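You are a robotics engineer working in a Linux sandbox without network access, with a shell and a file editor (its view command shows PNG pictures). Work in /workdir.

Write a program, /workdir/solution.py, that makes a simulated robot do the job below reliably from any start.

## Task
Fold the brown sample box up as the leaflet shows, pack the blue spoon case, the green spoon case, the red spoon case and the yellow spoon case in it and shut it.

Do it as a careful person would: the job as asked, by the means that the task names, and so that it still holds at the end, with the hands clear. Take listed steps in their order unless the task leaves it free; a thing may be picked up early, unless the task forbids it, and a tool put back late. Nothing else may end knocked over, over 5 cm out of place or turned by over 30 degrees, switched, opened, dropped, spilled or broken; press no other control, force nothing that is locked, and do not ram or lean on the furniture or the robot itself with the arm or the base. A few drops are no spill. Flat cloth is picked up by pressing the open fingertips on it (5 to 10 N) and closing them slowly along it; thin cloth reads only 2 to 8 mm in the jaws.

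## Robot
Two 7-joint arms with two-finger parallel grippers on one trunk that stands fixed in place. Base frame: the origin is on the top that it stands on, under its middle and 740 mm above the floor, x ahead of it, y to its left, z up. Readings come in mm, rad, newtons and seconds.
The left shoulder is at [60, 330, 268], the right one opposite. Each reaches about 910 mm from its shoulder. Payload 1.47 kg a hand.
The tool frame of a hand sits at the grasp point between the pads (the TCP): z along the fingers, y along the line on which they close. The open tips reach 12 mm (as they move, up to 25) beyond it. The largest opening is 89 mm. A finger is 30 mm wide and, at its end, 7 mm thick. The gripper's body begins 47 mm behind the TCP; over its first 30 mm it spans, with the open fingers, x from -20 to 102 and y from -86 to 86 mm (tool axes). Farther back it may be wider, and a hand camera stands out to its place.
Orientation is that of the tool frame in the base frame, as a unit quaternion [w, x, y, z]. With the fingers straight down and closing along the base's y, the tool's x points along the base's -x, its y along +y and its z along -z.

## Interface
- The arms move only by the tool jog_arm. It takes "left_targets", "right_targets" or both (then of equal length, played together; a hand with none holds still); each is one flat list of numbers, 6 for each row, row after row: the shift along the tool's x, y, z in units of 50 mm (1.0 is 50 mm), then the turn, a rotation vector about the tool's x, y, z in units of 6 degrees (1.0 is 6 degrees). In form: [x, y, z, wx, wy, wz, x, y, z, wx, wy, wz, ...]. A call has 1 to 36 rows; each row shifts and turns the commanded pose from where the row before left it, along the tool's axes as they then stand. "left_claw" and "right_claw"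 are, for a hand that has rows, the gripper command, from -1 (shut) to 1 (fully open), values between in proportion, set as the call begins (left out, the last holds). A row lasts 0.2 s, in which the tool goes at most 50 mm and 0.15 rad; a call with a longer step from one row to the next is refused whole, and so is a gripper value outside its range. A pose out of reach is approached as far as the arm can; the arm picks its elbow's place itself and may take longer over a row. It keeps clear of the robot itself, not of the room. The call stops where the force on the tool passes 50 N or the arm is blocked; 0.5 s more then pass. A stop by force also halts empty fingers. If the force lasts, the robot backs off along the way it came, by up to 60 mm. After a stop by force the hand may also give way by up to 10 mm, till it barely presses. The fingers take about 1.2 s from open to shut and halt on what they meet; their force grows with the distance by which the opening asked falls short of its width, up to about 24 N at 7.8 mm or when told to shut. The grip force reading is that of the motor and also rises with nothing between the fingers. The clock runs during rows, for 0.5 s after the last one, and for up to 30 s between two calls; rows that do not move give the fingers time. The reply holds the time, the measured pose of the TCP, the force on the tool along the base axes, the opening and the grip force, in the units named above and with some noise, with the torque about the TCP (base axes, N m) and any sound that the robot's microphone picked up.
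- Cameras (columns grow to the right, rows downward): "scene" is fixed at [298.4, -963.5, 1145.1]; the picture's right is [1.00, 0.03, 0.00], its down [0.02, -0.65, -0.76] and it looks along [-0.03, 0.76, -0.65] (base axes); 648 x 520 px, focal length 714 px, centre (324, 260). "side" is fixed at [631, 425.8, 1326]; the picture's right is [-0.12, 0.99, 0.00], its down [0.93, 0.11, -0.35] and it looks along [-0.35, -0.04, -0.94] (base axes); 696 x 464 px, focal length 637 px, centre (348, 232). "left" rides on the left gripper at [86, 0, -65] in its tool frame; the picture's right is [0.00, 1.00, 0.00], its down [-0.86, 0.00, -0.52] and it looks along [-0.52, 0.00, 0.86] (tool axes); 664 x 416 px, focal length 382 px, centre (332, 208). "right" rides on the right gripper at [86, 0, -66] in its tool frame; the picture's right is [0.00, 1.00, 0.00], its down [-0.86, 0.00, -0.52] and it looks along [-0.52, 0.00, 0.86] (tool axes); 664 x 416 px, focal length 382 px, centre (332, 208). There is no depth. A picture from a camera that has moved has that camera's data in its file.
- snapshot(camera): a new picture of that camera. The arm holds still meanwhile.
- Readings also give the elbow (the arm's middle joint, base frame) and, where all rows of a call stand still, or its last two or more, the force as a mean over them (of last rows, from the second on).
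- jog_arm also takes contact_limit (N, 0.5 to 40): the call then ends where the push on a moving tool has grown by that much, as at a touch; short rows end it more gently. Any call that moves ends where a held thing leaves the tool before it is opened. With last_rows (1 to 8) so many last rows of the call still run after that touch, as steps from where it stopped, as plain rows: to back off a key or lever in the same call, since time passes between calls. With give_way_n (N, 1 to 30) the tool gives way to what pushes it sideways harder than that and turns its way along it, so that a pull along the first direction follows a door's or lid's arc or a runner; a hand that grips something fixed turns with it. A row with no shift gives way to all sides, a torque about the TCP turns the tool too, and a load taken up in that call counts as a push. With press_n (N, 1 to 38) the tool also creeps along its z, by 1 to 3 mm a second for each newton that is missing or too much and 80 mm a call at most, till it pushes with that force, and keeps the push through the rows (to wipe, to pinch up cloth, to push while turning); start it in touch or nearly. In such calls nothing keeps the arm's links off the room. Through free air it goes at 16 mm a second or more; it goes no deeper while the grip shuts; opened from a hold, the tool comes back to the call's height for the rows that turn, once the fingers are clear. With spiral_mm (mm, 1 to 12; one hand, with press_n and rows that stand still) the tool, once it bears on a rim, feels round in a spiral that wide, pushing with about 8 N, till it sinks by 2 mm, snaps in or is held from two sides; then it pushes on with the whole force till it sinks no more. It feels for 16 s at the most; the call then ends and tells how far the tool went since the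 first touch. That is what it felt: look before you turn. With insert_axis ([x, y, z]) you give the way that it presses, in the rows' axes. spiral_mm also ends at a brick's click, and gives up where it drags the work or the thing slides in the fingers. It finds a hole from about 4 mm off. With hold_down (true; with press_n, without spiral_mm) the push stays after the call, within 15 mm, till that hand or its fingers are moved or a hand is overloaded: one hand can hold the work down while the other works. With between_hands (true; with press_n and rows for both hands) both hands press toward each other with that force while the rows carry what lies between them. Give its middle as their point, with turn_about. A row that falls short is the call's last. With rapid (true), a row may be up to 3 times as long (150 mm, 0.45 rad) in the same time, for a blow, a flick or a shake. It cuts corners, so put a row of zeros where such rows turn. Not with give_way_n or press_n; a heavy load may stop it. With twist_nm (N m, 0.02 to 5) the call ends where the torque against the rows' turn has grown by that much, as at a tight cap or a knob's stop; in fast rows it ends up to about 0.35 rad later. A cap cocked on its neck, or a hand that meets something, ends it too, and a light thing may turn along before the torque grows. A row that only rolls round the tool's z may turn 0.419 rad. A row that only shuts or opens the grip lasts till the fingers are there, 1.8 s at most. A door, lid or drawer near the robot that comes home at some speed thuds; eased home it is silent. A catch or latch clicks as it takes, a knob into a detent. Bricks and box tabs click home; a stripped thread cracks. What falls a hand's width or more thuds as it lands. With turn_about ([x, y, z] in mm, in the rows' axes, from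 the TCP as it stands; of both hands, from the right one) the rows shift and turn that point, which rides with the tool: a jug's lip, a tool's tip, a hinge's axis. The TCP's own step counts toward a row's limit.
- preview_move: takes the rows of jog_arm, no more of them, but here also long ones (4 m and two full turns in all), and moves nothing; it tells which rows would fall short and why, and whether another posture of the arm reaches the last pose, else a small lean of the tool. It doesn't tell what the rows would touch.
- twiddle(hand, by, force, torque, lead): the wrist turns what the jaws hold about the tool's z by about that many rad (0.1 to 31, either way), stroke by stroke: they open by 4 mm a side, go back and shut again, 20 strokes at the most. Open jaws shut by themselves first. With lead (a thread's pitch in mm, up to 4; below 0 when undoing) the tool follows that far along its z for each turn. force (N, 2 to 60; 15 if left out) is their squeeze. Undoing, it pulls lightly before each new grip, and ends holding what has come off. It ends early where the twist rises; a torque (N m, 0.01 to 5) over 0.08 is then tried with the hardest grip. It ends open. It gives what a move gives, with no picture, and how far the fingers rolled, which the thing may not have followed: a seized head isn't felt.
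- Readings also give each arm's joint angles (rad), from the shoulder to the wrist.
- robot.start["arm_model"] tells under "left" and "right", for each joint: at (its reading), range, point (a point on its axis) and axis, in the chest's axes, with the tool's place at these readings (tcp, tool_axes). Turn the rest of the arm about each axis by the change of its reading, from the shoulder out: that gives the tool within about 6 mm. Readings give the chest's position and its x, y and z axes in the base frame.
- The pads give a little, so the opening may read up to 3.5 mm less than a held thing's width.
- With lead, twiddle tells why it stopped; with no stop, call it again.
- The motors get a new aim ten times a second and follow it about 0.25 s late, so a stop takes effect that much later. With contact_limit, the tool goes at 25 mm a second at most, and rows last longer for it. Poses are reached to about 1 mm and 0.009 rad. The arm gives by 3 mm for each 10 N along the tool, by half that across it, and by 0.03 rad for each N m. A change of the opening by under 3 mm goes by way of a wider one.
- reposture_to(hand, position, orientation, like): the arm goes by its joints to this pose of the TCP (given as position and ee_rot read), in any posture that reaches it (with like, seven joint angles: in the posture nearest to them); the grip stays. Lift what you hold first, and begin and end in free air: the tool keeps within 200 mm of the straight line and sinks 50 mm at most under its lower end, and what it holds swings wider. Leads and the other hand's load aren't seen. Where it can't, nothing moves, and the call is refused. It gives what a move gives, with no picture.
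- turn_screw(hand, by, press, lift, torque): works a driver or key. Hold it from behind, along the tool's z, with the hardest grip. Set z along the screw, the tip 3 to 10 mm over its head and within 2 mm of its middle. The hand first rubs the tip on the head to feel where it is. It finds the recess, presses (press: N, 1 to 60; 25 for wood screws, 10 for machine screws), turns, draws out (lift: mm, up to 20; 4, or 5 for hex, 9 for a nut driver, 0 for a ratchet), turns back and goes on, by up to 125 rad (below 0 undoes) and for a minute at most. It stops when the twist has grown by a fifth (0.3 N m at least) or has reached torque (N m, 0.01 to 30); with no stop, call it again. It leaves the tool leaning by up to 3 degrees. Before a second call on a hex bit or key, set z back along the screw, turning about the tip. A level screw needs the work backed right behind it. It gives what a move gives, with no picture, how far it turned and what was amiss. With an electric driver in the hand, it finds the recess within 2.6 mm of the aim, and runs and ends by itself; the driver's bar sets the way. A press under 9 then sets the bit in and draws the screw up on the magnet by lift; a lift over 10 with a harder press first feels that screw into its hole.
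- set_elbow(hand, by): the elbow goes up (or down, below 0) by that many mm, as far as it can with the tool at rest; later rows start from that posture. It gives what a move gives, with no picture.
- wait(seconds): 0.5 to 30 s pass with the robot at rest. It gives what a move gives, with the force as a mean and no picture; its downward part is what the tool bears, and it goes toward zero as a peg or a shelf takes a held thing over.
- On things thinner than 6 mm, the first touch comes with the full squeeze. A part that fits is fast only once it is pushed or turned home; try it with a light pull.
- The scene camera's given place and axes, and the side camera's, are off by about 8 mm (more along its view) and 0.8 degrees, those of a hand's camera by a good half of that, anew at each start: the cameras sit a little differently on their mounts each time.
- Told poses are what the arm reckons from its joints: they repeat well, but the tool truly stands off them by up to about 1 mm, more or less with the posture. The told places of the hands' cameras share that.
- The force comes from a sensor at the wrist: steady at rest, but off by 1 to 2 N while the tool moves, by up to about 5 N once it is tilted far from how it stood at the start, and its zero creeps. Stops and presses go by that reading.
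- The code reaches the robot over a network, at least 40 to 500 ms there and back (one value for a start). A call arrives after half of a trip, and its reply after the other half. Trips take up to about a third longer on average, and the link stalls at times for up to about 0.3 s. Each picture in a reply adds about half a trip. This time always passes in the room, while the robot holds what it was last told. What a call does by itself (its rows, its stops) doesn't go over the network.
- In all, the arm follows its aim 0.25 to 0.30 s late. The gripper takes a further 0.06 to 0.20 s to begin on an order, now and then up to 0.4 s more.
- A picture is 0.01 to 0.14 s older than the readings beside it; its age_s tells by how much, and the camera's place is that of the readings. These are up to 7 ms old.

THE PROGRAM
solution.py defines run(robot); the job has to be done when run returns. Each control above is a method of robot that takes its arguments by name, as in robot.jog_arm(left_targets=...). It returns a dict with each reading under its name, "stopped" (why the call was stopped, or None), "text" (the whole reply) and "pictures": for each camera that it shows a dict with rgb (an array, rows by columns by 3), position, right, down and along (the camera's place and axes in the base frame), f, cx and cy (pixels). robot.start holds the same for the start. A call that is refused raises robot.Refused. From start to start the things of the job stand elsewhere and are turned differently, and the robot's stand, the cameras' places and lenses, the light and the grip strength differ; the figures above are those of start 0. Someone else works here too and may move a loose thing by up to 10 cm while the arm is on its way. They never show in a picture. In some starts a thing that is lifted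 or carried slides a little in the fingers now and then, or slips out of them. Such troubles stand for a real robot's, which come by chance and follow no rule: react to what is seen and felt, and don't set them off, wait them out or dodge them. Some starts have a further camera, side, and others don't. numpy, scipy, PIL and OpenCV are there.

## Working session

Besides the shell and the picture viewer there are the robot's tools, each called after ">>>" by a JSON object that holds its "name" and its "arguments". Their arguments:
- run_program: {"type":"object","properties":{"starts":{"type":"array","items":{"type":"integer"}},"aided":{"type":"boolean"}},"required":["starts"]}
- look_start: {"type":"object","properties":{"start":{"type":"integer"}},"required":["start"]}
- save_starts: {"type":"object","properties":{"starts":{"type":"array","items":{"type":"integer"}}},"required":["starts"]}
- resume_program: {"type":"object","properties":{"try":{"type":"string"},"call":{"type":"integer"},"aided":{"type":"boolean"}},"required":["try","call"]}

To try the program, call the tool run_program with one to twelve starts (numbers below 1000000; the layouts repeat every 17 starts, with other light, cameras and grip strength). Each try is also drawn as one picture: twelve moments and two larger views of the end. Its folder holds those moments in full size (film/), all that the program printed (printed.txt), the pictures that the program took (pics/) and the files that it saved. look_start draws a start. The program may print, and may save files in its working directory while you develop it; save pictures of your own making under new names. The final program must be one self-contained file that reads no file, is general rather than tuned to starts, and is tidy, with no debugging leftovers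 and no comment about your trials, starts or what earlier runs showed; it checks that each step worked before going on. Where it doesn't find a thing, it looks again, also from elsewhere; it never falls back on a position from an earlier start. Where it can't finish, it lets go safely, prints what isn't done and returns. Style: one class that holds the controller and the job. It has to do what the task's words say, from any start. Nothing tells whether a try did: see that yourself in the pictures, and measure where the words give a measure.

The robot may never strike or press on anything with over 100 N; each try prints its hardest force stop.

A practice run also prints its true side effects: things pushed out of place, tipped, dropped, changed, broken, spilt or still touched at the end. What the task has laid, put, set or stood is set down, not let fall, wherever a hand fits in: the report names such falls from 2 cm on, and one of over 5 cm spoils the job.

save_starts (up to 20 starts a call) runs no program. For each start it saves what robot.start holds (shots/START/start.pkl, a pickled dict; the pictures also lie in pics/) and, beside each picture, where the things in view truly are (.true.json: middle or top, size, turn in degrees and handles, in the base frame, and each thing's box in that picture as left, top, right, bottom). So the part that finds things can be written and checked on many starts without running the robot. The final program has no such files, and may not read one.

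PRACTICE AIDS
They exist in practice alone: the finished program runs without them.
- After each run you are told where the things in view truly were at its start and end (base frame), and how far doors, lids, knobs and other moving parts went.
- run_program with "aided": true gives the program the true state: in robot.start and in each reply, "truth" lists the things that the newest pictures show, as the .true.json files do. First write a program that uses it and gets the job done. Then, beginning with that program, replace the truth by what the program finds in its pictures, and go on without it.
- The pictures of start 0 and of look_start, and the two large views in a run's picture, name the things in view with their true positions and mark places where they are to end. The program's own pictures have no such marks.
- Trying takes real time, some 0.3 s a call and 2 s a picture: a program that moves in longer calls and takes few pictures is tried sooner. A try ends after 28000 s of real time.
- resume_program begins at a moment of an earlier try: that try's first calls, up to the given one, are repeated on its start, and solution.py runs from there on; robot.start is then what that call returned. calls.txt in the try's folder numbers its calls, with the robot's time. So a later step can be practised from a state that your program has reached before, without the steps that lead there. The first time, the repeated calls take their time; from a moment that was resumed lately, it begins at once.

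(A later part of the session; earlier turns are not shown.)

```bash
cd /workdir; cat src/a_head.py src/b_util.py src/b_init.py src/c_motion.py
```

```text
"""Fold the sample box, pack the four spoon cases and shut the lid.

Lengths are in mm and angles in degrees.  A pose is (TCP, tool axes).  The box frame has its origin
under the middle of the box's floor, u toward the front wall, v to the left of u and z up; a place
is (x, y, angle) of that frame on the table.
"""
import itertools
import re
from collections import Counter
from contextlib import suppress
from types import SimpleNamespace

import cv2
import numpy as np
from scipy import ndimage, sparse
from scipy.optimize import least_squares
from scipy.sparse.csgraph import connected_components, dijkstra
from scipy.spatial import ConvexHull, cKDTree
from scipy.spatial.transform import Rotation

HANDS = ('left', 'right')
OTHER = {'left': 'right', 'right': 'left'}
U, V, UP = np.eye(3)

# The arm: each link's end in that link's axes, and the joints that turn the other way on the left.
UPPER_ARM, FOREARM, WRIST = np.array([[52.5, 0, 293], [-77.5, 0, 342.5], [-76, 0, 247]])
MIRROR = {'left': np.array([-1, 1, -1, 1, -1, 1, -1]), 'right': np.ones(7)}
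FOOT_RADIUS, SHOULDER_RADIUS, ELBOW_ROOM = 64.0, 140.0, 230.0
# The hand as balls in the tool frame: x, y, z, radius, and the share of the opening added to y.
HAND = np.array([[0, s * y, z, r, s * k] for y, z, r, k in
                 ((3, 11, 13, .5), (5, -10, 16, .5), (22, -40, 23, .42), (13, -78, 38, 0), (13, -112, 38, 0))
                 for s in (1, -1)]
                + [[-40, 0, -102, 25, 0], [52, 0, -108, 20, 0], [92, 0, -82, 27, 0],
                   [0, 0, -158, 43, 0], [0, 0, -203, 45, 0], [0, 0, -247, 48, 0]], float)
LINK_BALLS, WRIST_BALLS = 6, 14
RADII = np.r_[HAND[:, 3], 58, 58, 58, 60, 66, 62]
ELBOW_BALL, ELBOW_BULGE = -2, 30.0  # the elbow's housing stands out sideways beyond its ball
CAMERA_PLACE = np.array([86.0, 0.0, -65.0])
CAMERA_AXES = np.array([[0, -.855, -.519], [1, 0, 0], [0, -.519, .855]])
STEREO_STEPS = CAMERA_AXES.T[:2] * [[45], [-45]]
FULL_GAP = 88.8
HOVER, LOOKOUT = 125.0, 270.0
STRIDES = (30, 15, 7)

# The map of the room: its lowest corner, its number of cells and their size.
MAP_CORNER, MAP_SHAPE, CELL = np.array([-400.0, -1000.0, 0.0]), (130, 200, 45), 10.0
AREA = np.array([(x, y, 0) for x in range(0, 601, 50) for y in range(-650, 651, 50)], float)

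# The blank: panel -> (the panel it hangs on, a point of its crease, the way out from there, outline).
CARD = 3.0
PANELS = {
    'floor': (None, (0, 0), U, [(-66.5, -91.5), (66.5, -91.5), (66.5, 91.5), (-66.5, 91.5)]),
    'front wall': ('floor', (66.5, 0), U, [(66.5, -91.5), (113.5, -91.5), (113.5, 91.5), (66.5, 91.5)]),
    'wall top': ('front wall', (113.5, 0), U, [(113.5, -89), (119.5, -89), (119.5, 89), (113.5, 89)]),
    'inner wall': ('wall top', (119.5, 0), U, [(119.5, -89), (165.5, -87), (165.5, 87), (119.5, 89)]),
    'back wall': ('floor', (-66.5, 0), -U, [(-66.5, -91.5), (-113.5, -91.5), (-113.5, 91.5), (-66.5, 91.5)]),
    'lid': ('back wall', (-113.5, 0), -U, [(-113.5, -87), (-236, -87), (-236, 87), (-113.5, 87)]),
    'flap': ('lid', (-236, 0), -U, [(-236, -82), (-274, -70), (-274, 70), (-236, 82)]),
}
SIDES = {'left': -1, 'right': 1}
for side_name, sign in SIDES.items():
    for part, (parent, crease, out, corners) in {
        'side': ('floor', (0, 91.5), V, [(-63.5, 91.5), (63.5, 91.5), (63.5, 138.5), (-63.5, 138.5)]),
        'front ear': (side_name + ' side', (63.5, 115), U,
                      [(63.5, 93.5), (123.5, 93.5), (123.5, 127), (103.5, 137), (63.5, 137)]),
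        'back ear': (side_name + ' side', (-63.5, 115), -U,
                     [(-63.5, 93.5), (-117.5, 93.5), (-117.5, 127), (-97.5, 137), (-63.5, 137)]),
        'wing': ('lid', (-185, 87), V, [(-119, 87), (-125, 101), (-139, 114.5), (-160, 126), (-214, 126), (-229, 87)]),
        'tab': ('inner wall', (165.5, 51), U, [(165.5, 33), (168.5, 33), (168.5, 69), (165.5, 69)]),
    }.items():
        PANELS[side_name + ' ' + part] = (parent, np.multiply(crease, (1, sign)), out * (1, sign, 1),
                                          np.multiply(corners, (1, sign)))
LID_PIVOT, BACK_HEIGHT, LID_LENGTH = np.array([-66.5, 0, CARD / 2]), 47.0, 122.5
PINCH = np.array([63.5, 0, 26])
# The way of the inner fingertip as it rolls the front wall: u, z, the opening and the outward lean of the hand.
OVER_THE_TOP = [(68, 81, 62, 8), (60, 78.4, 62, 12), (53, 73.8, 62, 16), (47, 67.4, 62, 19), (43, 60, 62, 20)]
DOWN_INSIDE = [(41, 57, 50, 20), (39.5, 53, 41, 19), (36, 44, 41, 14), (33, 33, 40, 6), (31, 27, 40, 0),
               (35, 20, 34, 0), (39.5, 14, 29, 0), (40.5, 6, 29, 0)]
SETTING = 36  # rows for which a fold is held so that it springs back less
CREASED = ['left side', 'right side', 'flap', 'left wing', 'right wing']
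ROLLED = dict.fromkeys(['front wall', 'wall top', 'inner wall', 'left side', 'right side',
                        'left front ear', 'right front ear'], 90.0)
SHUT = dict.fromkeys(['back wall', 'lid', 'flap', 'left wing', 'right wing', 'left back ear', 'right back ear'], 90.0)

# The cases: their size, the corners of their dark outline, the range of hue and the saturation of each, and their
# places in the box.
CASE_LENGTH, CASE_WIDTH = 62.0, 36.0
CASE_CORNERS = np.array(list(itertools.product((-29, 29), (-16, 16), (5, 20))), float)
HUES = {'blue': (195, 245, .6), 'green': (95, 175, .42), 'red': (-20, 14, .6), 'yellow': (38, 65, .65)}
SLOTS = np.array([(u, v, 0) for u in (-28, 23) for v in (-42, 42)], float)
GRASP_PLAY, GRASP_HEIGHT, DRAG_GAP = 16.0, 8.0, 70.0


class Trouble(Exception):
    """A move or a step did not go as it should."""


class NoWay(Trouble):
    """An arm cannot get to where it is wanted."""


class NoPlace(Trouble):
    """The box cannot be brought to where a step can be done."""


def sin(angle):
    return np.sin(np.radians(angle))


def cos(angle):
    return np.cos(np.radians(angle))


def wrap(angle, period=360.0):
    return (angle + period / 2) % period - period / 2


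def norm(vector):
    return np.linalg.norm(vector, axis=-1)


def unit(vector):
    return vector / np.maximum(norm(vector), 1e-9)[..., None]


def dot(a, b):
    return (a * b).sum(-1)


def bearing(vector):
    return np.degrees(np.arctan2(vector[..., 1], vector[..., 0]))


def heading(angle):
    return np.stack([cos(angle), sin(angle), np.zeros_like(angle, float)], -1)


def yaw(angle):
    first = heading(angle)
    return np.stack([first, np.cross(UP, first), first * 0 + UP], -1)


def grid(*values):
    return np.stack(np.meshgrid(*values, indexing='ij'), -1).astype(float)


def batched(function, items, size=2500):
    """A function's values for a long stack of items, worked out in parts to spare memory."""
    return np.concatenate([function(part) for part in np.array_split(items, len(items) // size + 1)])


def axes(fingers, camera):
    """Tool axes from the way the fingers point and the side that the camera is on."""
    z = unit(fingers)
    x = unit(camera - z * dot(camera, z))
    return np.column_stack([x, np.cross(z, x), z])


def leaning(toward, angle):
    """The way the fingers point when the hand's body leans toward a level direction."""
    return -toward * sin(angle) - UP * cos(angle)


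def tip_pose(point, fingers, camera, gap=0.0):
    """The pose that puts the middle between the fingertips at a point."""
    turn = axes(fingers, camera)
    reach = np.sqrt(55.0 ** 2 - (gap / 2 - 9.6) ** 2) - 29.85
    return np.asarray(point, float) - turn[:, 2] * reach, turn


def moved(pose, by):
    return pose[0] + by, pose[1]


def level(pose, height):
    return moved(pose, UP * (height - pose[0][2]))


def above(pose, height):
    return level(pose, max(height, pose[0][2]))


def stack(poses):
    return np.array([pose[0] for pose in poses]), np.array([pose[1] for pose in poses])


def subdivided(poses, step):
    """A way through poses in steps that a row can take."""
    way = poses[:1]
    for (point, turn), (goal, goal_turn) in zip(poses, poses[1:]):
        twist = Rotation.from_matrix(turn.T @ goal_turn).as_rotvec()
        count = max(1, int(np.ceil(max(norm(goal - point) / step, norm(twist) / .12) - 1e-6)))
        way += [(point + (goal - point) * share, turn @ Rotation.from_rotvec(twist * share).as_matrix())
                for share in np.arange(1, count + 1) / count]
    return way


def rows(way):
    """The flat list of rows that leads from each of these poses to the next."""
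    points, turns = stack(way)
    back = turns[:-1].transpose(0, 2, 1)
    shifts = (back @ np.diff(points, axis=0)[..., None])[..., 0]
    twists = Rotation.from_matrix(back @ turns[1:]).as_rotvec(degrees=True)
    return np.c_[shifts / 50, twists / 6].round(7).ravel().tolist()


def spread(place, points):
    """Points of the box frame in the base frame, for one place or for a stack of them."""
    place = np.asarray(place, float)
    return points @ np.swapaxes(yaw(place[..., 2]), -1, -2) + (place * (1, 1, 0))[..., None, :]


def placed(place, pose):
    """A pose of the box frame in the base frame."""
    return spread(place, pose[0][None])[0], yaw(place[2]) @ pose[1]


def rim(corners, spacing):
    """Points along the edges of a polygon."""
    return np.concatenate([np.linspace(a, b, int(norm(b - a) / spacing) + 1, endpoint=False)
                           for a, b in zip(corners, np.roll(corners, -1, 0))])


def panels(folds):
    """The corners of each panel, its outer face first, at these angles of the creases."""
    frames, shape = {None: (np.eye(3), np.zeros(3))}, {}
    for name, (parent, crease, out, corners) in PANELS.items():
        turn, shift = frames[parent]
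        angle, pivot = folds.get(name, 0.0), np.array([*crease, CARD / 2])
        if angle:
            bend = Rotation.from_rotvec(np.cross(out, UP) * angle, degrees=True).as_matrix()
            turn, shift = turn @ bend, shift + turn @ (pivot - bend @ pivot)
        frames[name] = turn, shift
        shape[name] = np.array([(u, v, z) for z in (0, CARD) for u, v in corners]) @ turn.T + shift
    return shape


def edges(folds, names=PANELS, spacing=20.0):
    """Points along the edges of these panels."""
    shape = panels(folds)
    return np.concatenate([rim(shape[name][:len(shape[name]) // 2], spacing) for name in names])


def family(name):
    """A panel and all that hang on it."""
    return [name] * (name in PANELS) + [kin for child in PANELS if PANELS[child][0] == name for kin in family(child)]


def outcomes(name):
    """The angles at which the creases may stand after a try at a step, the intended ones first."""
    if name in CREASED:
        return [{**dict.fromkeys(family(name), -33.0 * (angle > 40)), name: angle}
                for angle in (72 if name == 'flap' else 90 if 'wing' in name else 80, 0, 12, 30, 50)]
    if 'ear' in name:
        return [{name: angle} for angle in (80 if 'front' in name else 90, -33, 0, 30)]
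    if name == 'front wall':
        return [ROLLED] + [dict(zip(ROLLED, (*angles, 77, 77, 80, 80)))
                           for angles in ((0, 0, 0), (3, 3, 8), (3, 20, 20), (25, 20, 0), (25, 40, 20), (45, 60, 40))]
    raised = [{'back wall': back, 'lid': lid} for back in (40, 0, 12, 26, 55, 70) for lid in (0, 15, 30, 45, 60)]
    shut = [{**SHUT, 'lid': angle} for angle in (90, 80, 70, 55)]
    return {'back wall': raised, 'lid': shut + raised}.get(name, [{}])


def stance(work, hold=(), gaps=(0, 0), hands=HANDS, **details):
    """A way to do a step: key poses of the working and the holding hand, their openings, and who may work."""
    return SimpleNamespace(work=work, hold=hold, gaps=gaps, hands=hands, **details)


def holding(point, away, camera):
    """The pose of shut fingertips on flat card, with the hand leaning away from the work."""
    return tip_pose(point + CARD * UP, leaning(away, 15), camera)


def upright(origin, out, camera):
    """A function that gives the pose of shut, upright fingertips by distance out from a point and height."""
    return lambda distance, height: tip_pose(origin + out * distance + UP * height, -UP, camera)


def lid_end(back, lid):
    """Where the lid's far crease is at these angles of the back wall and the lid."""
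    return LID_PIVOT + BACK_HEIGHT * rising(back) + LID_LENGTH * rising(back + lid)


def rising(angle):
    """The direction of a panel behind the floor that has risen by an angle."""
    return UP * sin(angle) - U * cos(angle)


def pushing(point, lean, camera, under=0.0, gap=0.0):
    """The pose in which the front finger, leaning back, has a point on its face this far from its tip."""
    fingers, face = leaning(-U, lean), rising(180 - lean)
    return tip_pose(point + fingers * under - face * (gap / 2 + min(12, 6.5 + under / 4)), fingers, camera, gap)


class Job:
    """The controller of both arms, and the job that it does with them."""

    def __init__(self, robot):
        start = robot.start
        self.robot, self.last = robot, start
        self.shoulder = {hand: np.add(start['chest position'], start['arm_model'][hand]['point'][1]) for hand in HANDS}
        self.aim = {hand: self.pose(hand) for hand in HANDS}
        self.zero = {hand: np.zeros(3) for hand in HANDS}
        self.load = {hand: 0.0 for hand in HANDS}
        self.mounts = np.zeros((2, 6))
        self.tints = {hand: np.ones(3, np.float32) for hand in HANDS}
        self.place, self.folds, self.cases, self.packed, self.vacant = None, {}, {}, [], []
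        self.done, self.tries, self.barred, self.calibrated, self.clicks = set(), Counter(), [], False, 0
        self.table, self.daring = np.zeros((0, 3)), 0
        self.inside = np.array([picture['position'] for picture in start['pictures'].values()], float)
        arms = [self.discs(self.balls_now(hand)[0], RADII + 45) for hand in HANDS]
        self.chart(np.zeros((0, 3)), np.concatenate([*arms, self.discs(list(self.shoulder.values()), ELBOW_ROOM)]))

    # ------------------------------------------------------------------ moving the arms

    def pose(self, hand):
        w, x, y, z = self.last[hand + '_ee_rot']
        return np.array(self.last[hand + '_position'], float), Rotation.from_quat([x, y, z, w]).as_matrix()

    def joints(self, hand):
        return np.array(self.last[hand + '_joint angles'], float)

    def gap(self, hand):
        return self.last[hand + '_finger_gap']

    def force(self, hand):
        """The force on the tool since it was last tared, in the box frame."""
        return (np.array(self.last[hand + '_ft_force'], float) - self.zero[hand]) @ yaw(self.place[2])

    def tare(self, hand):
        self.zero[hand] = np.array(self.last[hand + '_ft_force'], float)

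    def jog(self, paths, step=40.0, gaps=None, rest=0, limit=None, check=True):
        """Move hands through lists of poses; a hand without any keeps its aim, and so its push."""
        ways = {hand: subdivided([self.aim[hand], *paths.get(hand, ())], step) for hand in HANDS}
        count = max(map(len, ways.values())) + rest
        ways = {hand: way + way[-1:] * (count - len(way)) for hand, way in ways.items()}
        extra = {hand + '_claw': float(np.clip(2 * gap / FULL_GAP - 1, -1, 1)) for hand, gap in (gaps or {}).items()}
        if limit:
            extra['contact_limit'] = limit
        for first in range(0, count - 1, 36):
            targets = {hand + '_targets': rows(way[first:first + 37]) for hand, way in ways.items()}
            self.last = self.robot.jog_arm(**targets, **extra)
            self.clicks += self.last['text'].count('click')
            eased = re.search(r'row (\d+).*left the tool', self.last['stopped'] or '')
            if eased and not any(self.load.values()):  # card that gives way between the fingers ends a call too
                self.aim = {hand: self.pose(hand) for hand in HANDS}
                left = min(first + int(eased[1]) + 1, count - 1)
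                return self.jog({hand: way[left:] for hand, way in ways.items()}, step, None, 0, limit)
            if self.last['stopped']:
                break
        self.arrive({hand: path[-1] for hand, path in paths.items()}, check)

    def arrive(self, goals, check=True):
        """Note the new aims, or raise if the last call was stopped or fell short of them."""
        if self.last['stopped']:
            self.aim = {hand: self.pose(hand) for hand in HANDS}
            raise Trouble(self.last['stopped'])
        self.aim.update(goals)
        for hand, goal in goals.items():
            short = norm(self.pose(hand)[0] - goal[0])
            if check and short > 6 + .7 * norm(self.last[hand + '_ft_force']):
                self.jog({hand: [self.pose(hand)]}, check=False)
                self.aim[hand] = self.pose(hand)
                raise Trouble('the %s hand stayed %.0f mm short of its aim' % (hand, short))

    def go(self, hand, poses, gap=None, **options):
        """Move one hand through poses of the box frame."""
        self.jog({hand: [placed(self.place, pose) for pose in poses]},
                 gaps=None if gap is None else {hand: gap}, **options)

    def nudge(self, hand, by, **options):
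        """Shift one hand's aim along the axes of the box frame."""
        self.jog({hand: [moved(self.aim[hand], yaw(self.place[2]) @ by)]}, **options)

    def steer(self, hand, pose, **options):
        """Move to a pose of the box frame, aiming off by as much as the load bends the arm aside."""
        bent = np.clip((self.aim[hand][0] - self.pose(hand)[0]) * (1, 1, 0), -8, 8)
        self.go(hand, [moved(pose, bent @ yaw(self.place[2]))], **options)

    def grip(self, gaps):
        """Open or shut hands and give the fingers time."""
        change = max((abs(gap - self.gap(hand)) for hand, gap in gaps.items()), default=0)
        if change > 1:
            self.jog({}, gaps=gaps, rest=2 + int(change / 14))

    def rise(self, hands=HANDS, height=HOVER):
        self.jog({hand: [above(self.aim[hand], height)] for hand in hands}, step=25)

    def overlook(self, hands=HANDS):
        """Rise as high as there is room, for a wider view."""
        for hand in hands:
            poses = [above(self.aim[hand], height) for height in np.linspace(HOVER, LOOKOUT, 7)[1:]]
            apart = self.apart(self.balls_at(hand, poses, self.gap(hand)), self.balls_now(OTHER[hand]))[:, 0]
            free = np.minimum(self.room(hand, *stack(poses), self.gap(hand)), apart - 15) > 0
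            if free[0]:
                self.jog({hand: [poses[np.argmin(np.r_[free, False]) - 1]]})

    # ------------------------------------------------------------------ reach and clearance

    def links(self, hand, joints):
        """TCP, tool axes, wrist and elbow for a stack of joint angles."""
        q = np.atleast_2d(joints) * MIRROR[hand]
        upper = Rotation.from_euler('ZYZ', q[:, :3])
        lower = upper * Rotation.from_euler('YZ', q[:, 3:5] * (1, 0))
        last = lower * Rotation.from_euler('ZY', q[:, 4:6])
        elbow = self.shoulder[hand] + upper.apply(UPPER_ARM)
        wrist = elbow + lower.apply(FOREARM)
        turns = (last * Rotation.from_rotvec(np.outer(q[:, 6] + np.pi, UP))).as_matrix()
        return wrist + last.apply(WRIST), turns, wrist, elbow

    def posture(self, hand, points, turns, passing=False):
        """For stacked poses with the elbow up: the links, the joint angles and the margin of reach.

        In poses that are only passed, the wrist may straighten: the arm then swings its elbow aside.
        """
        shoulder, fingers = self.shoulder[hand], turns[:, :, 2]
        upper, lower = norm(UPPER_ARM), norm(FOREARM)
        back = points - fingers * WRIST[2]
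        outward = unit((back - shoulder) * (1, 1, 0))
        aside = unit(outward - fingers * dot(outward, fingers)[:, None])
        for _ in range(4):
            wrist = back + aside * WRIST[0]
            span, ahead = norm(wrist - shoulder), unit((wrist - shoulder) * (1, 1, 0))
            corner = np.arccos(np.clip((upper ** 2 + span ** 2 - lower ** 2) / (2 * upper * span), -1, 1))
            rise = np.arcsin((wrist - shoulder)[:, 2] / span) + corner
            elbow = shoulder + upper * (ahead * np.cos(rise)[:, None] + UP * np.sin(rise)[:, None])
            fall = np.arctan2((wrist - elbow)[:, 2], dot(wrist - elbow, ahead)) + np.arctan(FOREARM[0] / FOREARM[2])
            forearm = ahead * np.cos(fall)[:, None] + UP * np.sin(fall)[:, None]
            across = forearm - fingers * dot(forearm, fingers)[:, None]
            bend = dot(across, aside)
            aside = unit(aside + 2 * unit(across) * np.sign(bend)[:, None])
        roll = np.arctan2(dot(aside, turns[:, :, 1]), dot(aside, turns[:, :, 0]))
        pitch = np.arctan2(UPPER_ARM[2], UPPER_ARM[0]) - rise
        sideways, hinge = np.cross(UP, ahead), np.cross(aside, fingers)
        joints = np.stack([np.radians(bearing(ahead)), pitch, 0 * pitch, np.pi / 2 - pitch - fall,
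                           np.arctan2(dot(np.cross(sideways, hinge), forearm), dot(sideways, hinge)),
                           np.arctan2(bend, dot(forearm, fingers)), -roll], -1) * MIRROR[hand]
        wrist_margin = np.where(passing & (bend < .3), 99, np.minimum(100 * (2.9 - abs(roll)), 250 * (bend - .12)))
        margin = np.min([span - 150, 632 - span, dot(wrist - shoulder, outward) - 60, wrist_margin], axis=0)
        return (points, turns, wrist, elbow), joints, margin

    def balls(self, hand, links, gap):
        """The middles of the balls that stand for an arm, those of the hand first."""
        points, turns, wrist, elbow = links
        local = HAND[:, :3] + np.outer(HAND[:, 4], V) * gap
        arm = [wrist + (elbow - wrist) * t for t in (0, .25, .5, .75, 1)] + [(elbow + self.shoulder[hand]) / 2]
        return np.concatenate([points[:, None] + local @ turns.transpose(0, 2, 1), np.stack(arm, 1)], 1)

    def balls_at(self, hand, poses, gap):
        return self.balls(hand, self.posture(hand, *stack(poses))[0], gap)

    def balls_now(self, hand):
        return self.balls(hand, self.pose_links(hand), self.gap(hand))

    def pose_links(self, hand):
        return stack([self.pose(hand)]) + self.links(hand, self.joints(hand))[2:]

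    def clearance(self, hand, balls, first=0):
        """How far each stack of balls keeps from the room's things, from this ball on, and from the robot."""
        cells = np.moveaxis((balls - MAP_CORNER) / CELL, -1, 0)
        clear = ndimage.map_coordinates(self.field, cells, order=1, mode='nearest')
        clear[:, :first] = np.inf
        clear[:, ELBOW_BALL] -= ELBOW_BULGE
        kept = np.interp(balls[:, :len(HAND), 2], (80, 110), (83, 72))  # what the robot keeps free round its feet
        clear[:, :len(HAND)] = np.minimum(clear[:, :len(HAND)], self.off_feet(balls[:, :len(HAND)], kept))
        off = balls - self.shoulder[OTHER[hand]]
        off -= UP * np.clip(off[..., 2:], 0, 110)
        return (np.minimum(clear, norm(off) - SHOULDER_RADIUS) - RADII).min(1)

    def off_feet(self, points, radius=FOOT_RADIUS):
        """How far points stay from the arms' columns and the plugs behind them."""
        x, y, z = np.moveaxis(points, -1, 0)
        ahead, aside = x - self.shoulder['left'][0], abs(y) - self.shoulder['left'][1]
        plug = np.sqrt((ahead + 70) ** 2 + aside ** 2 + (z - 25) ** 2) - 35
        return np.minimum(np.hypot(ahead, aside) - radius, plug)

    def room(self, hand, points, turns, gap=0.0, first=0):
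        """For stacked poses, the lesser of the margin of reach and the clearance."""
        links, _, margin = self.posture(hand, points, turns)
        return np.minimum(margin, self.clearance(hand, self.balls(hand, links, gap), first))

    @staticmethod
    def apart(mine, theirs, hands=True):
        """The clearance between two arms, for each posture of one against each of the other."""
        a, b = mine.reshape(-1, 3), theirs.reshape(-1, 3)
        off = np.sqrt(np.maximum(dot(a, a)[:, None] + dot(b, b) - 2 * a @ b.T, 0))
        off = off.reshape(*mine.shape[:2], *theirs.shape[:2])
        if not hands:
            off[:, :WRIST_BALLS, :, :WRIST_BALLS] = np.inf
        return (off - RADII[:, None, None] - RADII).min(axis=(1, 3))

    # ------------------------------------------------------------------ travelling

    def route(self, hand, start, joints, goal, other):
        """Poses to pass on a free way up, across by the joints and down, or None."""
        box = cKDTree(spread(self.place, edges(self.folds))) if self.place is not None else None

        def free(balls):
            off = (box.query(balls)[0] - RADII).min(1) - self.load[hand] if box else np.full(len(balls), 99.0)
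            return np.array([self.clearance(hand, balls), self.apart(balls, other)[:, 0], off]).min(1)

        gap = self.gap(hand)
        ends = np.r_[self.balls(hand, self.links(hand, joints), gap), self.balls_at(hand, [goal], gap)]
        needed = np.minimum(free(ends) - 4, (0, 15, 20))
        foot = self.shoulder[hand] * (1, 1, 0)
        detours = [(0, None), *itertools.product((.5, 0, 1), (400, 300, 235, 500))]
        ceiling = max(LOOKOUT, start[0][2], goal[0][2]) + 20 if self.done else np.inf
        for shift, (share, radius), height in itertools.product((above, level), detours, (HOVER, 190, 235, LOOKOUT)):
            way = [shift(start, height), shift(goal, height)]
            if radius:
                middle = self.links(hand, (1 - share, share) @ self.posture(hand, *stack(way))[1])
                way.insert(1, (foot + unit((middle[0][0] - foot) * (1, 1, 0)) * radius + UP * height, middle[1][0]))
            _, stops, margin = self.posture(hand, *stack([start, *way, goal]))
            rise = stops[1] - stops[0]
            stops[:2] = joints, joints + rise * (abs(rise).max() < 1)
            passed = np.concatenate([np.linspace(a, b, 12) for a, b in zip(stops, stops[1:])])
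            links = self.links(hand, passed)
            heights = links[0][12:-12, 2]
            if (margin[1:-1].min() >= min(0, margin[[0, -1]].min()) - 5
                    and HOVER - 25 < heights.min() and heights.max() < ceiling
                    and np.all(free(self.balls(hand, links, gap)) >= needed)):
                return way + [goal]
        return None

    def follow(self, hand, way):
        """Take a route: straight up, across by the joints where it is far, and straight down."""
        if norm(way[0][0] - self.aim[hand][0]) > 2:
            self.jog({hand: way[:1]}, step=25)
        for pose in way[1:-1]:
            like = self.posture(hand, *stack([pose]))[1][0]
            if abs(like - self.joints(hand)).max() < .3:
                self.jog({hand: [pose]})
                continue
            x, y, z, w = Rotation.from_matrix(pose[1]).as_quat().tolist()
            self.aim[OTHER[hand]] = self.pose(OTHER[hand])
            try:
                self.last = self.robot.reposture_to(hand=hand, position=pose[0].tolist(), orientation=[w, x, y, z],
                                                    like=like.tolist())
            except self.robot.Refused as refusal:
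                raise NoWay('the %s arm was refused its way: %s' % (hand, refusal))
            self.arrive({hand: pose})
        if norm(way[-1][0] - way[-2][0]) > 2:
            self.jog({hand: way[-1:]}, step=25)

    def rests(self, hand, avoid):
        """Poses in which an arm may wait clear of some postures of the other, the best first."""
        foot = self.shoulder[hand] * (1, 1, 0)
        roll = self.joints(hand)[6] * MIRROR[hand][6]
        poses = [(foot + heading(angle) * radius + UP * height, axes(-UP, heading(angle - np.degrees(turn))))
                 for angle in range(-90, 91, 15) for radius in (270, 330, 400) for height in (170, 250)
                 for turn in (np.clip(roll, -2.6, 2.6), 0, 1.5, -1.5)]
        links, joints, margin = self.posture(hand, *stack(poses))
        balls = self.balls(hand, links, self.gap(hand))
        room, apart = np.minimum(margin, self.clearance(hand, balls)), self.apart(balls, avoid).min(1)
        merit = np.minimum(apart, 90) + np.minimum(room, 25) - 10 * abs(joints - self.joints(hand)).sum(1)
        return [poses[i] for i in np.argsort(-merit) if room[i] > 3 and apart[i] > 5][:1]

    def travel(self, goals, later=()):
        """Bring hands to poses of the base frame; an idle arm also makes way for the later poses of the other."""
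        goals = dict(goals)
        ends = {hand: self.balls_at(hand, [goal, *later], self.gap(hand)) for hand, goal in goals.items()}
        for hand in HANDS:
            if hand not in goals and self.apart(self.balls_now(hand), ends[OTHER[hand]]).min() < 40:
                goals.update({hand: pose for pose in self.rests(hand, ends[OTHER[hand]])})
        asides = [[(hand, pose) for pose in self.rests(
            hand, np.concatenate([self.balls_now(OTHER[hand]), ends.get(OTHER[hand], self.balls_now(OTHER[hand]))]))]
            for hand in HANDS]
        for before in ([], *asides, asides[0] + asides[1], asides[1] + asides[0]):
            for order in itertools.permutations(goals.items()):
                at = {hand: (self.aim[hand], self.joints(hand)) for hand in HANDS}
                balls, legs = {hand: self.balls_now(hand) for hand in HANDS}, []
                for hand, goal in before + list(order):
                    end = self.balls_at(hand, [goal], self.gap(hand))
                    way = self.apart(end, balls[OTHER[hand]]).min() > -3 and self.route(
                        hand, *at[hand], goal, balls[OTHER[hand]])
                    if not way:
                        break
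                    legs.append((hand, way))
                    at[hand], balls[hand] = (goal, self.posture(hand, *stack([goal]))[1][0]), end
                else:
                    for hand, way in legs:
                        self.follow(hand, way)
                    return
        raise NoWay('there is no free way for the arms')
```

```bash
cd /workdir; cat src/e_plan.py
```

```text
    # ------------------------------------------------------------------ the ways to do each step

    def steps(self):
        """What is still to do, in its order: a name, a function for its stances and one that does it.

        A step that keeps failing waits till the end of its stage.
        """
        stages = [(['left side', 'right side'], self.crease_stances, self.crease),
                  ([name for name in PANELS if 'ear' in name], self.ear_stances, self.tuck_ear),
                  (['front wall'], self.front_stances, self.roll_front),
                  (['left wing', 'right wing', 'flap'], self.crease_stances, self.crease),
                  (HUES, self.case_stances, self.pack),
                  (['back wall'], self.back_stances, self.raise_back),
                  (['lid'], self.lid_stances, self.shut_lid)]
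        return [(name, stances, act) for names, stances, act in stages
                for name in sorted(names, key=lambda name: self.tries[name] // 3) if name not in self.done]

    def crease_stances(self, name):
        _, crease, out, corners = PANELS[name]
        along, length = np.cross(UP, out), ((corners - np.array(crease)) @ out[:2]).max()
        ways = []
        for shift in (0,) if 'wing' in name else (0, -32, 32):
            origin = np.r_[crease, 0] + along * shift
            for camera, other in itertools.product((along, -along), repeat=2):
                at = upright(origin, out, camera)
                hold = holding(origin - out * (114 if name == 'flap' else 140), -out, other)
                ways.append(stance([at(length + 14, 0), at(-28, 8)], [hold], at=at, out=out, length=length))
        return ways

    def ear_stances(self, name):
        _, crease, out, _ = PANELS[name]
        side = V * np.sign(crease[1])
        sweep = []
        for angle in np.linspace(-50, 159 if 'front' in name else 165, 18):
            face = out * sin(angle) + side * cos(angle)
            sweep.append(out * 63.5 + side * 91.5 + UP * 16 + 36 * (out * cos(angle) - side * sin(angle))
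                         + face * (1.5 + 15 * abs(face[0]) + 12 * abs(face[1])))
        ways, back = [], unit(-out - side)
        for camera in (out, -out):
            path = [tip_pose(point, -UP, camera) for point in sweep]
            holds = [holding(U * shift - side * 50, -side, other) for shift in (0, -25, 25) for other in (U, -U)]
            holds += [holding(-behind * out - aside * side, away, other * np.cross(UP, away))
                      for behind, aside, away in ((15, 38, back), (100, 35, back), (100, 0, -out)) for other in (1, -1)]
            ways += [stance(path[::5] + path[-1:], [hold], path=path) for hold in holds]
        return ways

    def front_stances(self, name):
        ways = []
        for side in (V, -V):
            def pad(u, z, gap, lean, side=side):
                return tip_pose(u * U + 30 * side + z * UP - gap / 2 * rising(lean), leaning(U, lean), side, gap)

            edge, at = upright(113.5 * U + 15 * side, U, side), upright(30 * side, U, side)
            ways.append(stance([edge(66, 0), at(167, 110), pad(*DOWN_INSIDE[0]), at(56, 8)],
                               [holding(-25 * U - 48 * side, -U, -side)], gaps=(40, 0), edge=edge, at=at, pad=pad))
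        return ways

    def grasps(self, colour, width=CASE_WIDTH):
        """For each hand, the most upright ways to take a case across: the poses in which it is taken and set down."""
        found = []
        for lean, tilt, turn, hand in itertools.product((0, 15, -15, 28, -28, 40, -40), (0, 8, -8), (0, 180), HANDS):
            frame = self.cases[colour] + UP * (turn + 90 * (width == CASE_LENGTH))
            tips = (-8 * sin(lean), 0, GRASP_HEIGHT + 15 * abs(sin(lean)) + 30 * abs(sin(tilt)))
            held, taken = (tip_pose(tips, leaning(U, lean) + V * sin(a), U, width) for a in (0, tilt))
            pose = placed(frame, taken)
            if self.can_grasp(hand, pose, width):
                stretched = self.posture(hand, *stack([pose]))[2][0] < 10
                found.append(SimpleNamespace(hand=hand, width=width, case=self.cases[colour], pose=pose, held=held,
                                             slant=abs(lean) + 2 * abs(tilt) + 20 * stretched))
        return [grasp for grasp in found
                if all(grasp.slant <= rival.slant for rival in found if rival.hand == grasp.hand)]

    def can_grasp(self, hand, pose, width):
        poses = stack([pose, self.approach(pose), above(pose, HOVER)])
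        return self.room(hand, *poses, width + GRASP_PLAY, LINK_BALLS).min() > 0

    @staticmethod
    def approach(grasp):
        return above(moved(grasp, -90 * grasp[1][:, 2]), HOVER)

    def case_stances(self, name):
        ways = []
        space = norm((SLOTS[:, None] - np.reshape(self.packed, (-1, 3))) * (1, .7, 0)).min(1, initial=44)
        space[2:] -= space[:2] == 44  # on each side the back place is filled first
        for grasp in self.grasps(name):
            for slot, turn in itertools.product(SLOTS[space == space.max()], (90, -90)):
                pose = placed(slot + UP * turn, moved(grasp.held, -UP))
                if pose[1][1, 2] * slot[1] > -5:
                    ways.append(stance([pose], gaps=(44, 0), hands=[grasp.hand], grasp=grasp, slot=slot))
        return ways

    def back_stances(self, name):
        ways, flap = [], np.clip(self.folds.get('flap', 70), 60, 80)
        for camera, other in itertools.product((V, -V), repeat=2):
            pinch = [tip_pose(LID_PIVOT + 169.5 * rising(angle) + 14 * rising(flap + .9 * angle),
                              leaning(U, flap + .9 * angle - 90), camera) for angle in range(0, 46, 5)]
            push = [pushing(LID_PIVOT + (169 - angle / 12) * rising(angle), 30 - max(0, angle - 50) / 2, camera, 25)
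                    for angle in [12, *range(20, 96, 5)]]
            ears = [tip_pose((u, v, 22), -UP, camera) for v in (40, -40) for u in (-102, -70, -102)]
            ways.append(stance([pinch[0], pinch[-1], moved(push[0], -32 * U), push[8], push[-1], ears[1], ears[4]],
                               [tip_pose(PINCH, -UP, other)], gaps=(24, 24), ears=ears, pinch=pinch, push=push))
        return ways

    def lid_stances(self, name):
        def stop(u, z):
            pose = tip_pose((u, 0, z), leaning(U, 22), U, 80)
            return moved(pose, 15 * pose[1][:, 0])

        ways = []
        for camera in (V, -V):
            def press(lid, u=3.5, camera=camera):
                pose = tip_pose((u, 0, 48.5 + ((u + 66.5) * cos(lid) + 1.5) / sin(lid)), leaning(-U, 30), camera, 84)
                return moved(pose, -42 * rising(150))

            push = []
            for angle in np.linspace(16, 68, 14):
                share = np.clip((2 * angle - 60) / 50, 0, 1)
                end = lid_end(angle, angle)
                low = pushing(end, 30, camera, 27, 84)
                high = pushing(end - 36.5 * rising(2 * angle) + 1.5 * rising(2 * angle - 90), 30, camera, 0, 84)
                push.append(moved(low, share * (high[0] - low[0])))
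            ways.append(stance([moved(push[0], -20 * U), push[7], press(90)],
                               [stop(81, 33.5), stop(92, 98), stop(53, 68)],
                               gaps=(84, 80), push=push, press=press, stop=stop))
        return ways

    # ------------------------------------------------------------------ where a step can be done

    def arm_at(self, hand, poses, gap, places):
        """For each place of the box: the least margin of an arm that comes down through these poses, and its balls."""
        poses = [above(poses[0], HOVER), *poses]
        points, turns = stack(poses)
        points = spread(places, points)
        turns = (yaw(places[:, 2])[:, None] @ turns).reshape(-1, 3, 3)
        passing = np.tile(np.arange(len(poses)) > 1, len(places))
        links, joints, margin = self.posture(hand, points.reshape(-1, 3), turns, passing)
        balls = self.balls(hand, links, gap)
        margin = np.minimum(margin, self.clearance(hand, balls)).reshape(points.shape[:2])
        margin = np.where(points[..., 2] < 32, np.minimum(margin, self.support(points) - 10), margin).min(1)
        joints = joints.reshape(*points.shape[:2], 7)
        margin[np.any((abs(joints - joints[:, :1])[..., 6] > 3) & (joints[..., 5] > .3), axis=1)] = -99
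        return margin + self.daring, balls.reshape(*points.shape[:2], *balls.shape[1:])

    def leeway(self, name, ways, places, enough=25):
        """The margin of each way and hand for a step at each place of the box, till one has enough; and the options."""
        options = [(way, hand) for way in ways for hand in way.hands]
        margins = np.full((len(options) + 1, len(places)), -99.0)
        limit = np.minimum(self.support(places) - 60, 40)
        if family(name):
            points = spread(places, edges(self.folds, family(name)))
            free = np.minimum(self.off_robot(points), self.off_things(points) - 2 + self.daring)
            limit = np.minimum(limit, free.min(1))
        for row, (way, hand) in zip(margins, options):
            left = np.flatnonzero((limit > 0) & (margins.max(0) < enough))
            if len(left):
                margin, mine = self.arm_at(hand, way.work, way.gaps[0], places[left])
                keep = margin > 0
                left, margin, mine = left[keep], np.minimum(margin, limit[left])[keep], mine[keep]
            if len(left) and way.hold:
                held, theirs = self.arm_at(OTHER[hand], way.hold, way.gaps[1], places[left])
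                margin = np.minimum(margin, held)
                for k in np.flatnonzero(margin > 0):
                    apart = self.apart(mine[k], theirs[k], hands=False)
                    margin[k] = min(margin[k], apart[:2, 0].min(), apart[:, 1:].min())
            if len(left):
                row[left] = margin
        return margins, options

    def is_barred(self, places):
        """Which places are near one where the step in hand has failed."""
        offs = places[:, None] - np.reshape(self.barred, (-1, 3))
        return np.any(np.hypot(norm(offs[..., :2]), 2 * wrap(offs[..., 2])) < 55, axis=1)

    def off_robot(self, points):
        """How far points, and what lies under them, stay from the arms' feet and from the pole."""
        pole = norm(points[..., :2] - np.clip(points[..., :1], -25, 35) * (points[..., 2:] > 52) * (1, 0)) - 50
        return np.minimum(self.off_feet(points * (1, 1, 0)), pole)

    def off_things(self, points):
        cells = np.moveaxis((points - MAP_CORNER)[..., :2] / CELL, -1, 0)
        return ndimage.map_coordinates(self.ground, cells, order=1, mode='nearest')

    # ------------------------------------------------------------------ moving the box

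    def handles(self):
        """Poses in which a hand can move the box: a pinch of a standing wall or, while there is none, a press."""
        if 'front wall' in self.done:
            return [tip_pose(PINCH + V * shift, -UP, camera) for camera in (V, -V) for shift in (-32, 32)]
        poses = []
        for name in [name for name in CREASED if name in self.done][:2]:
            _, crease, out, _ = PANELS[name]
            point, along = np.r_[crease, 18] + 24 * cos(self.folds[name]) * out, np.cross(UP, out)
            poses += [tip_pose(point + along * shift, -UP, camera) for camera in (along, -along)
                      for shift in ((0,) if 'wing' in name else (-32, 32))]
        return poses or [tip_pose((u, v, CARD), -UP, camera, DRAG_GAP) for camera in (U, -U, V, -V)
                         for u, v in ((0, 0), (-165, 0), (25, 55), (25, -55))]

    def box_room(self, places, outline):
        """For each place, the box's margins to things, to the table's edges, and to the robot when raised and flat."""
        points = spread(places, outline)
        robot = self.off_robot(points)
        return np.c_[self.off_things(points).min(1) - 12 + self.daring, self.support(points).min(1) / 2 + 50,
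                     robot[:, outline[:, 2] > 15].min(1, initial=99) - 8, robot.min(1)]

    def way_out(self, places, shape, failed):
        """The costs and the predecessors of ways from the box's place; layer 0 is for a box that is let go."""
        here = np.argmin(norm(places - self.place))
        outline = np.r_[edges(self.folds, spacing=30), [0 * U, -175 * U]]
        *gaps, under = batched(lambda part: self.box_room(part, outline), places).T
        gaps = np.array(gaps)
        allowed = np.all(gaps > np.minimum(gaps[:, [here]] - 3, 0), axis=0)
        toll = 1 + np.maximum(20 - gaps, 0).sum(0) / 6 + np.maximum(-under, 0) / 25
        grips = list(itertools.product(HANDS, self.handles()))
        margins = np.full((len(grips) + 1, len(places)), -99.0)
        for row, (hand, pose) in zip(margins[1:], grips):
            gap = 24 if self.done else DRAG_GAP
            row[allowed] = batched(lambda part: self.arm_at(hand, [pose], gap, part)[0], places[allowed])
        margins[:, here] += 6  # the box is here already, so no error of getting here has to be allowed for
        margins[failed, here] = -99
        layers, nodes = margins > 2, np.arange(margins.size).reshape(margins.shape)
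        links = [(*pair, 200 + 30 * np.maximum(10 - margin[layer], 0))
                 for layer, margin, own in zip(layers, margins, nodes)
                 for pair in itertools.permutations((nodes[0][layer], own[layer]))]
        cells = np.arange(len(places)).reshape(shape)
        for step in set(itertools.product((-1, 0, 1), repeat=3)) - {(0, 0, 0)}:
            onward = np.roll(cells, step, (0, 1, 2)).ravel()
            length = norm((places[onward] - places)[:, :2])
            layer, start = np.nonzero(layers[1:] & layers[1:, onward] & (length < 50) & (shape[2] > abs(step[2])))
            cost = np.hypot(length[start], 30 * step[2]) * np.maximum(toll[start], toll[onward[start]])
            links.append((nodes[layer + 1, start], nodes[layer + 1, onward[start]], cost))
        first, second, cost = map(np.concatenate, zip(*links))
        graph = sparse.csr_matrix((cost, (first, second)), (layers.size, layers.size))
        costs, before = dijkstra(graph, indices=here, return_predecessors=True)
        return costs[:len(places)] + 60 * toll, before, grips

    def opening(self, steps):
        """The steps with that crease in front to which the flat blank is brought most easily, a side if it can be."""
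        def cost(step):
            name, stances, _ = step
            extra = 300 * ('side' not in name) + 500 * (self.tries[name] // 3)
            with suppress(Trouble):
                near = self.leeway(name, stances(name), self.place[None])[0].max() > 0
                return extra + (0 if near else self.plan_move([step]).cost)
            return 1e6 + extra

        first = min((step for step in steps if step[0] in CREASED), key=cost)
        return sorted(steps, key=lambda step: step is not first)

    def plan_move(self, steps, failed=()):
        """A way to where most of the next steps can be done: its cost, and its first grip and leg."""
        x, y, angle = self.place
        turns = np.arange(0, 360 if self.done else 1, 10)  # a press cannot turn the flat blank
        places = grid(np.arange(x % 25 - 50, 600, 25), np.arange(y % 25 - 675, 675, 25), angle + turns)
        shape, places = places.shape[:3], places.reshape(-1, 3)
        costs, before, grips = self.way_out(places, shape, list(failed))
        goals = np.flatnonzero(np.isfinite(costs) & (before[:len(places)] >= 0) & ~self.is_barred(places))
        least = np.full(len(places), 25.0)
        for number, (name, stances, _) in enumerate(steps if self.done else steps[:1]):
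            ways = stances(name)
            margin = batched(lambda part: self.leeway(name, ways, part)[0].max(0), places[goals])
            needed = 8 if number or not (margin > 1).any() else min(8, margin.max() - 1)
            if not (margin > needed).any():
                if not number:
                    raise NoPlace('there is no place for the box where the %s can be reached' % name)
                break
            least[goals] = np.minimum(least[goals], margin)
            goals = goals[margin > needed]
        way = [goals[np.argmin(costs[goals] - (40 if self.done else 10) * least[goals])]]
        while before[way[0]] >= 0:
            way.insert(0, before[way[0]])
        layer = way[1] // len(places)
        leg = places[[node % len(places) for node in itertools.takewhile(lambda n: n // len(places) == layer, way[1:])]]
        leg[:, 2] = np.unwrap(leg[:, 2], period=360)
        leg[1:-1] = (leg[:-2] + 2 * leg[1:-1] + leg[2:]) / 4
        hand, pose = grips[layer - 1]
        return SimpleNamespace(cost=costs[way[-1]], layer=layer, hand=hand, pose=pose, leg=leg)
```

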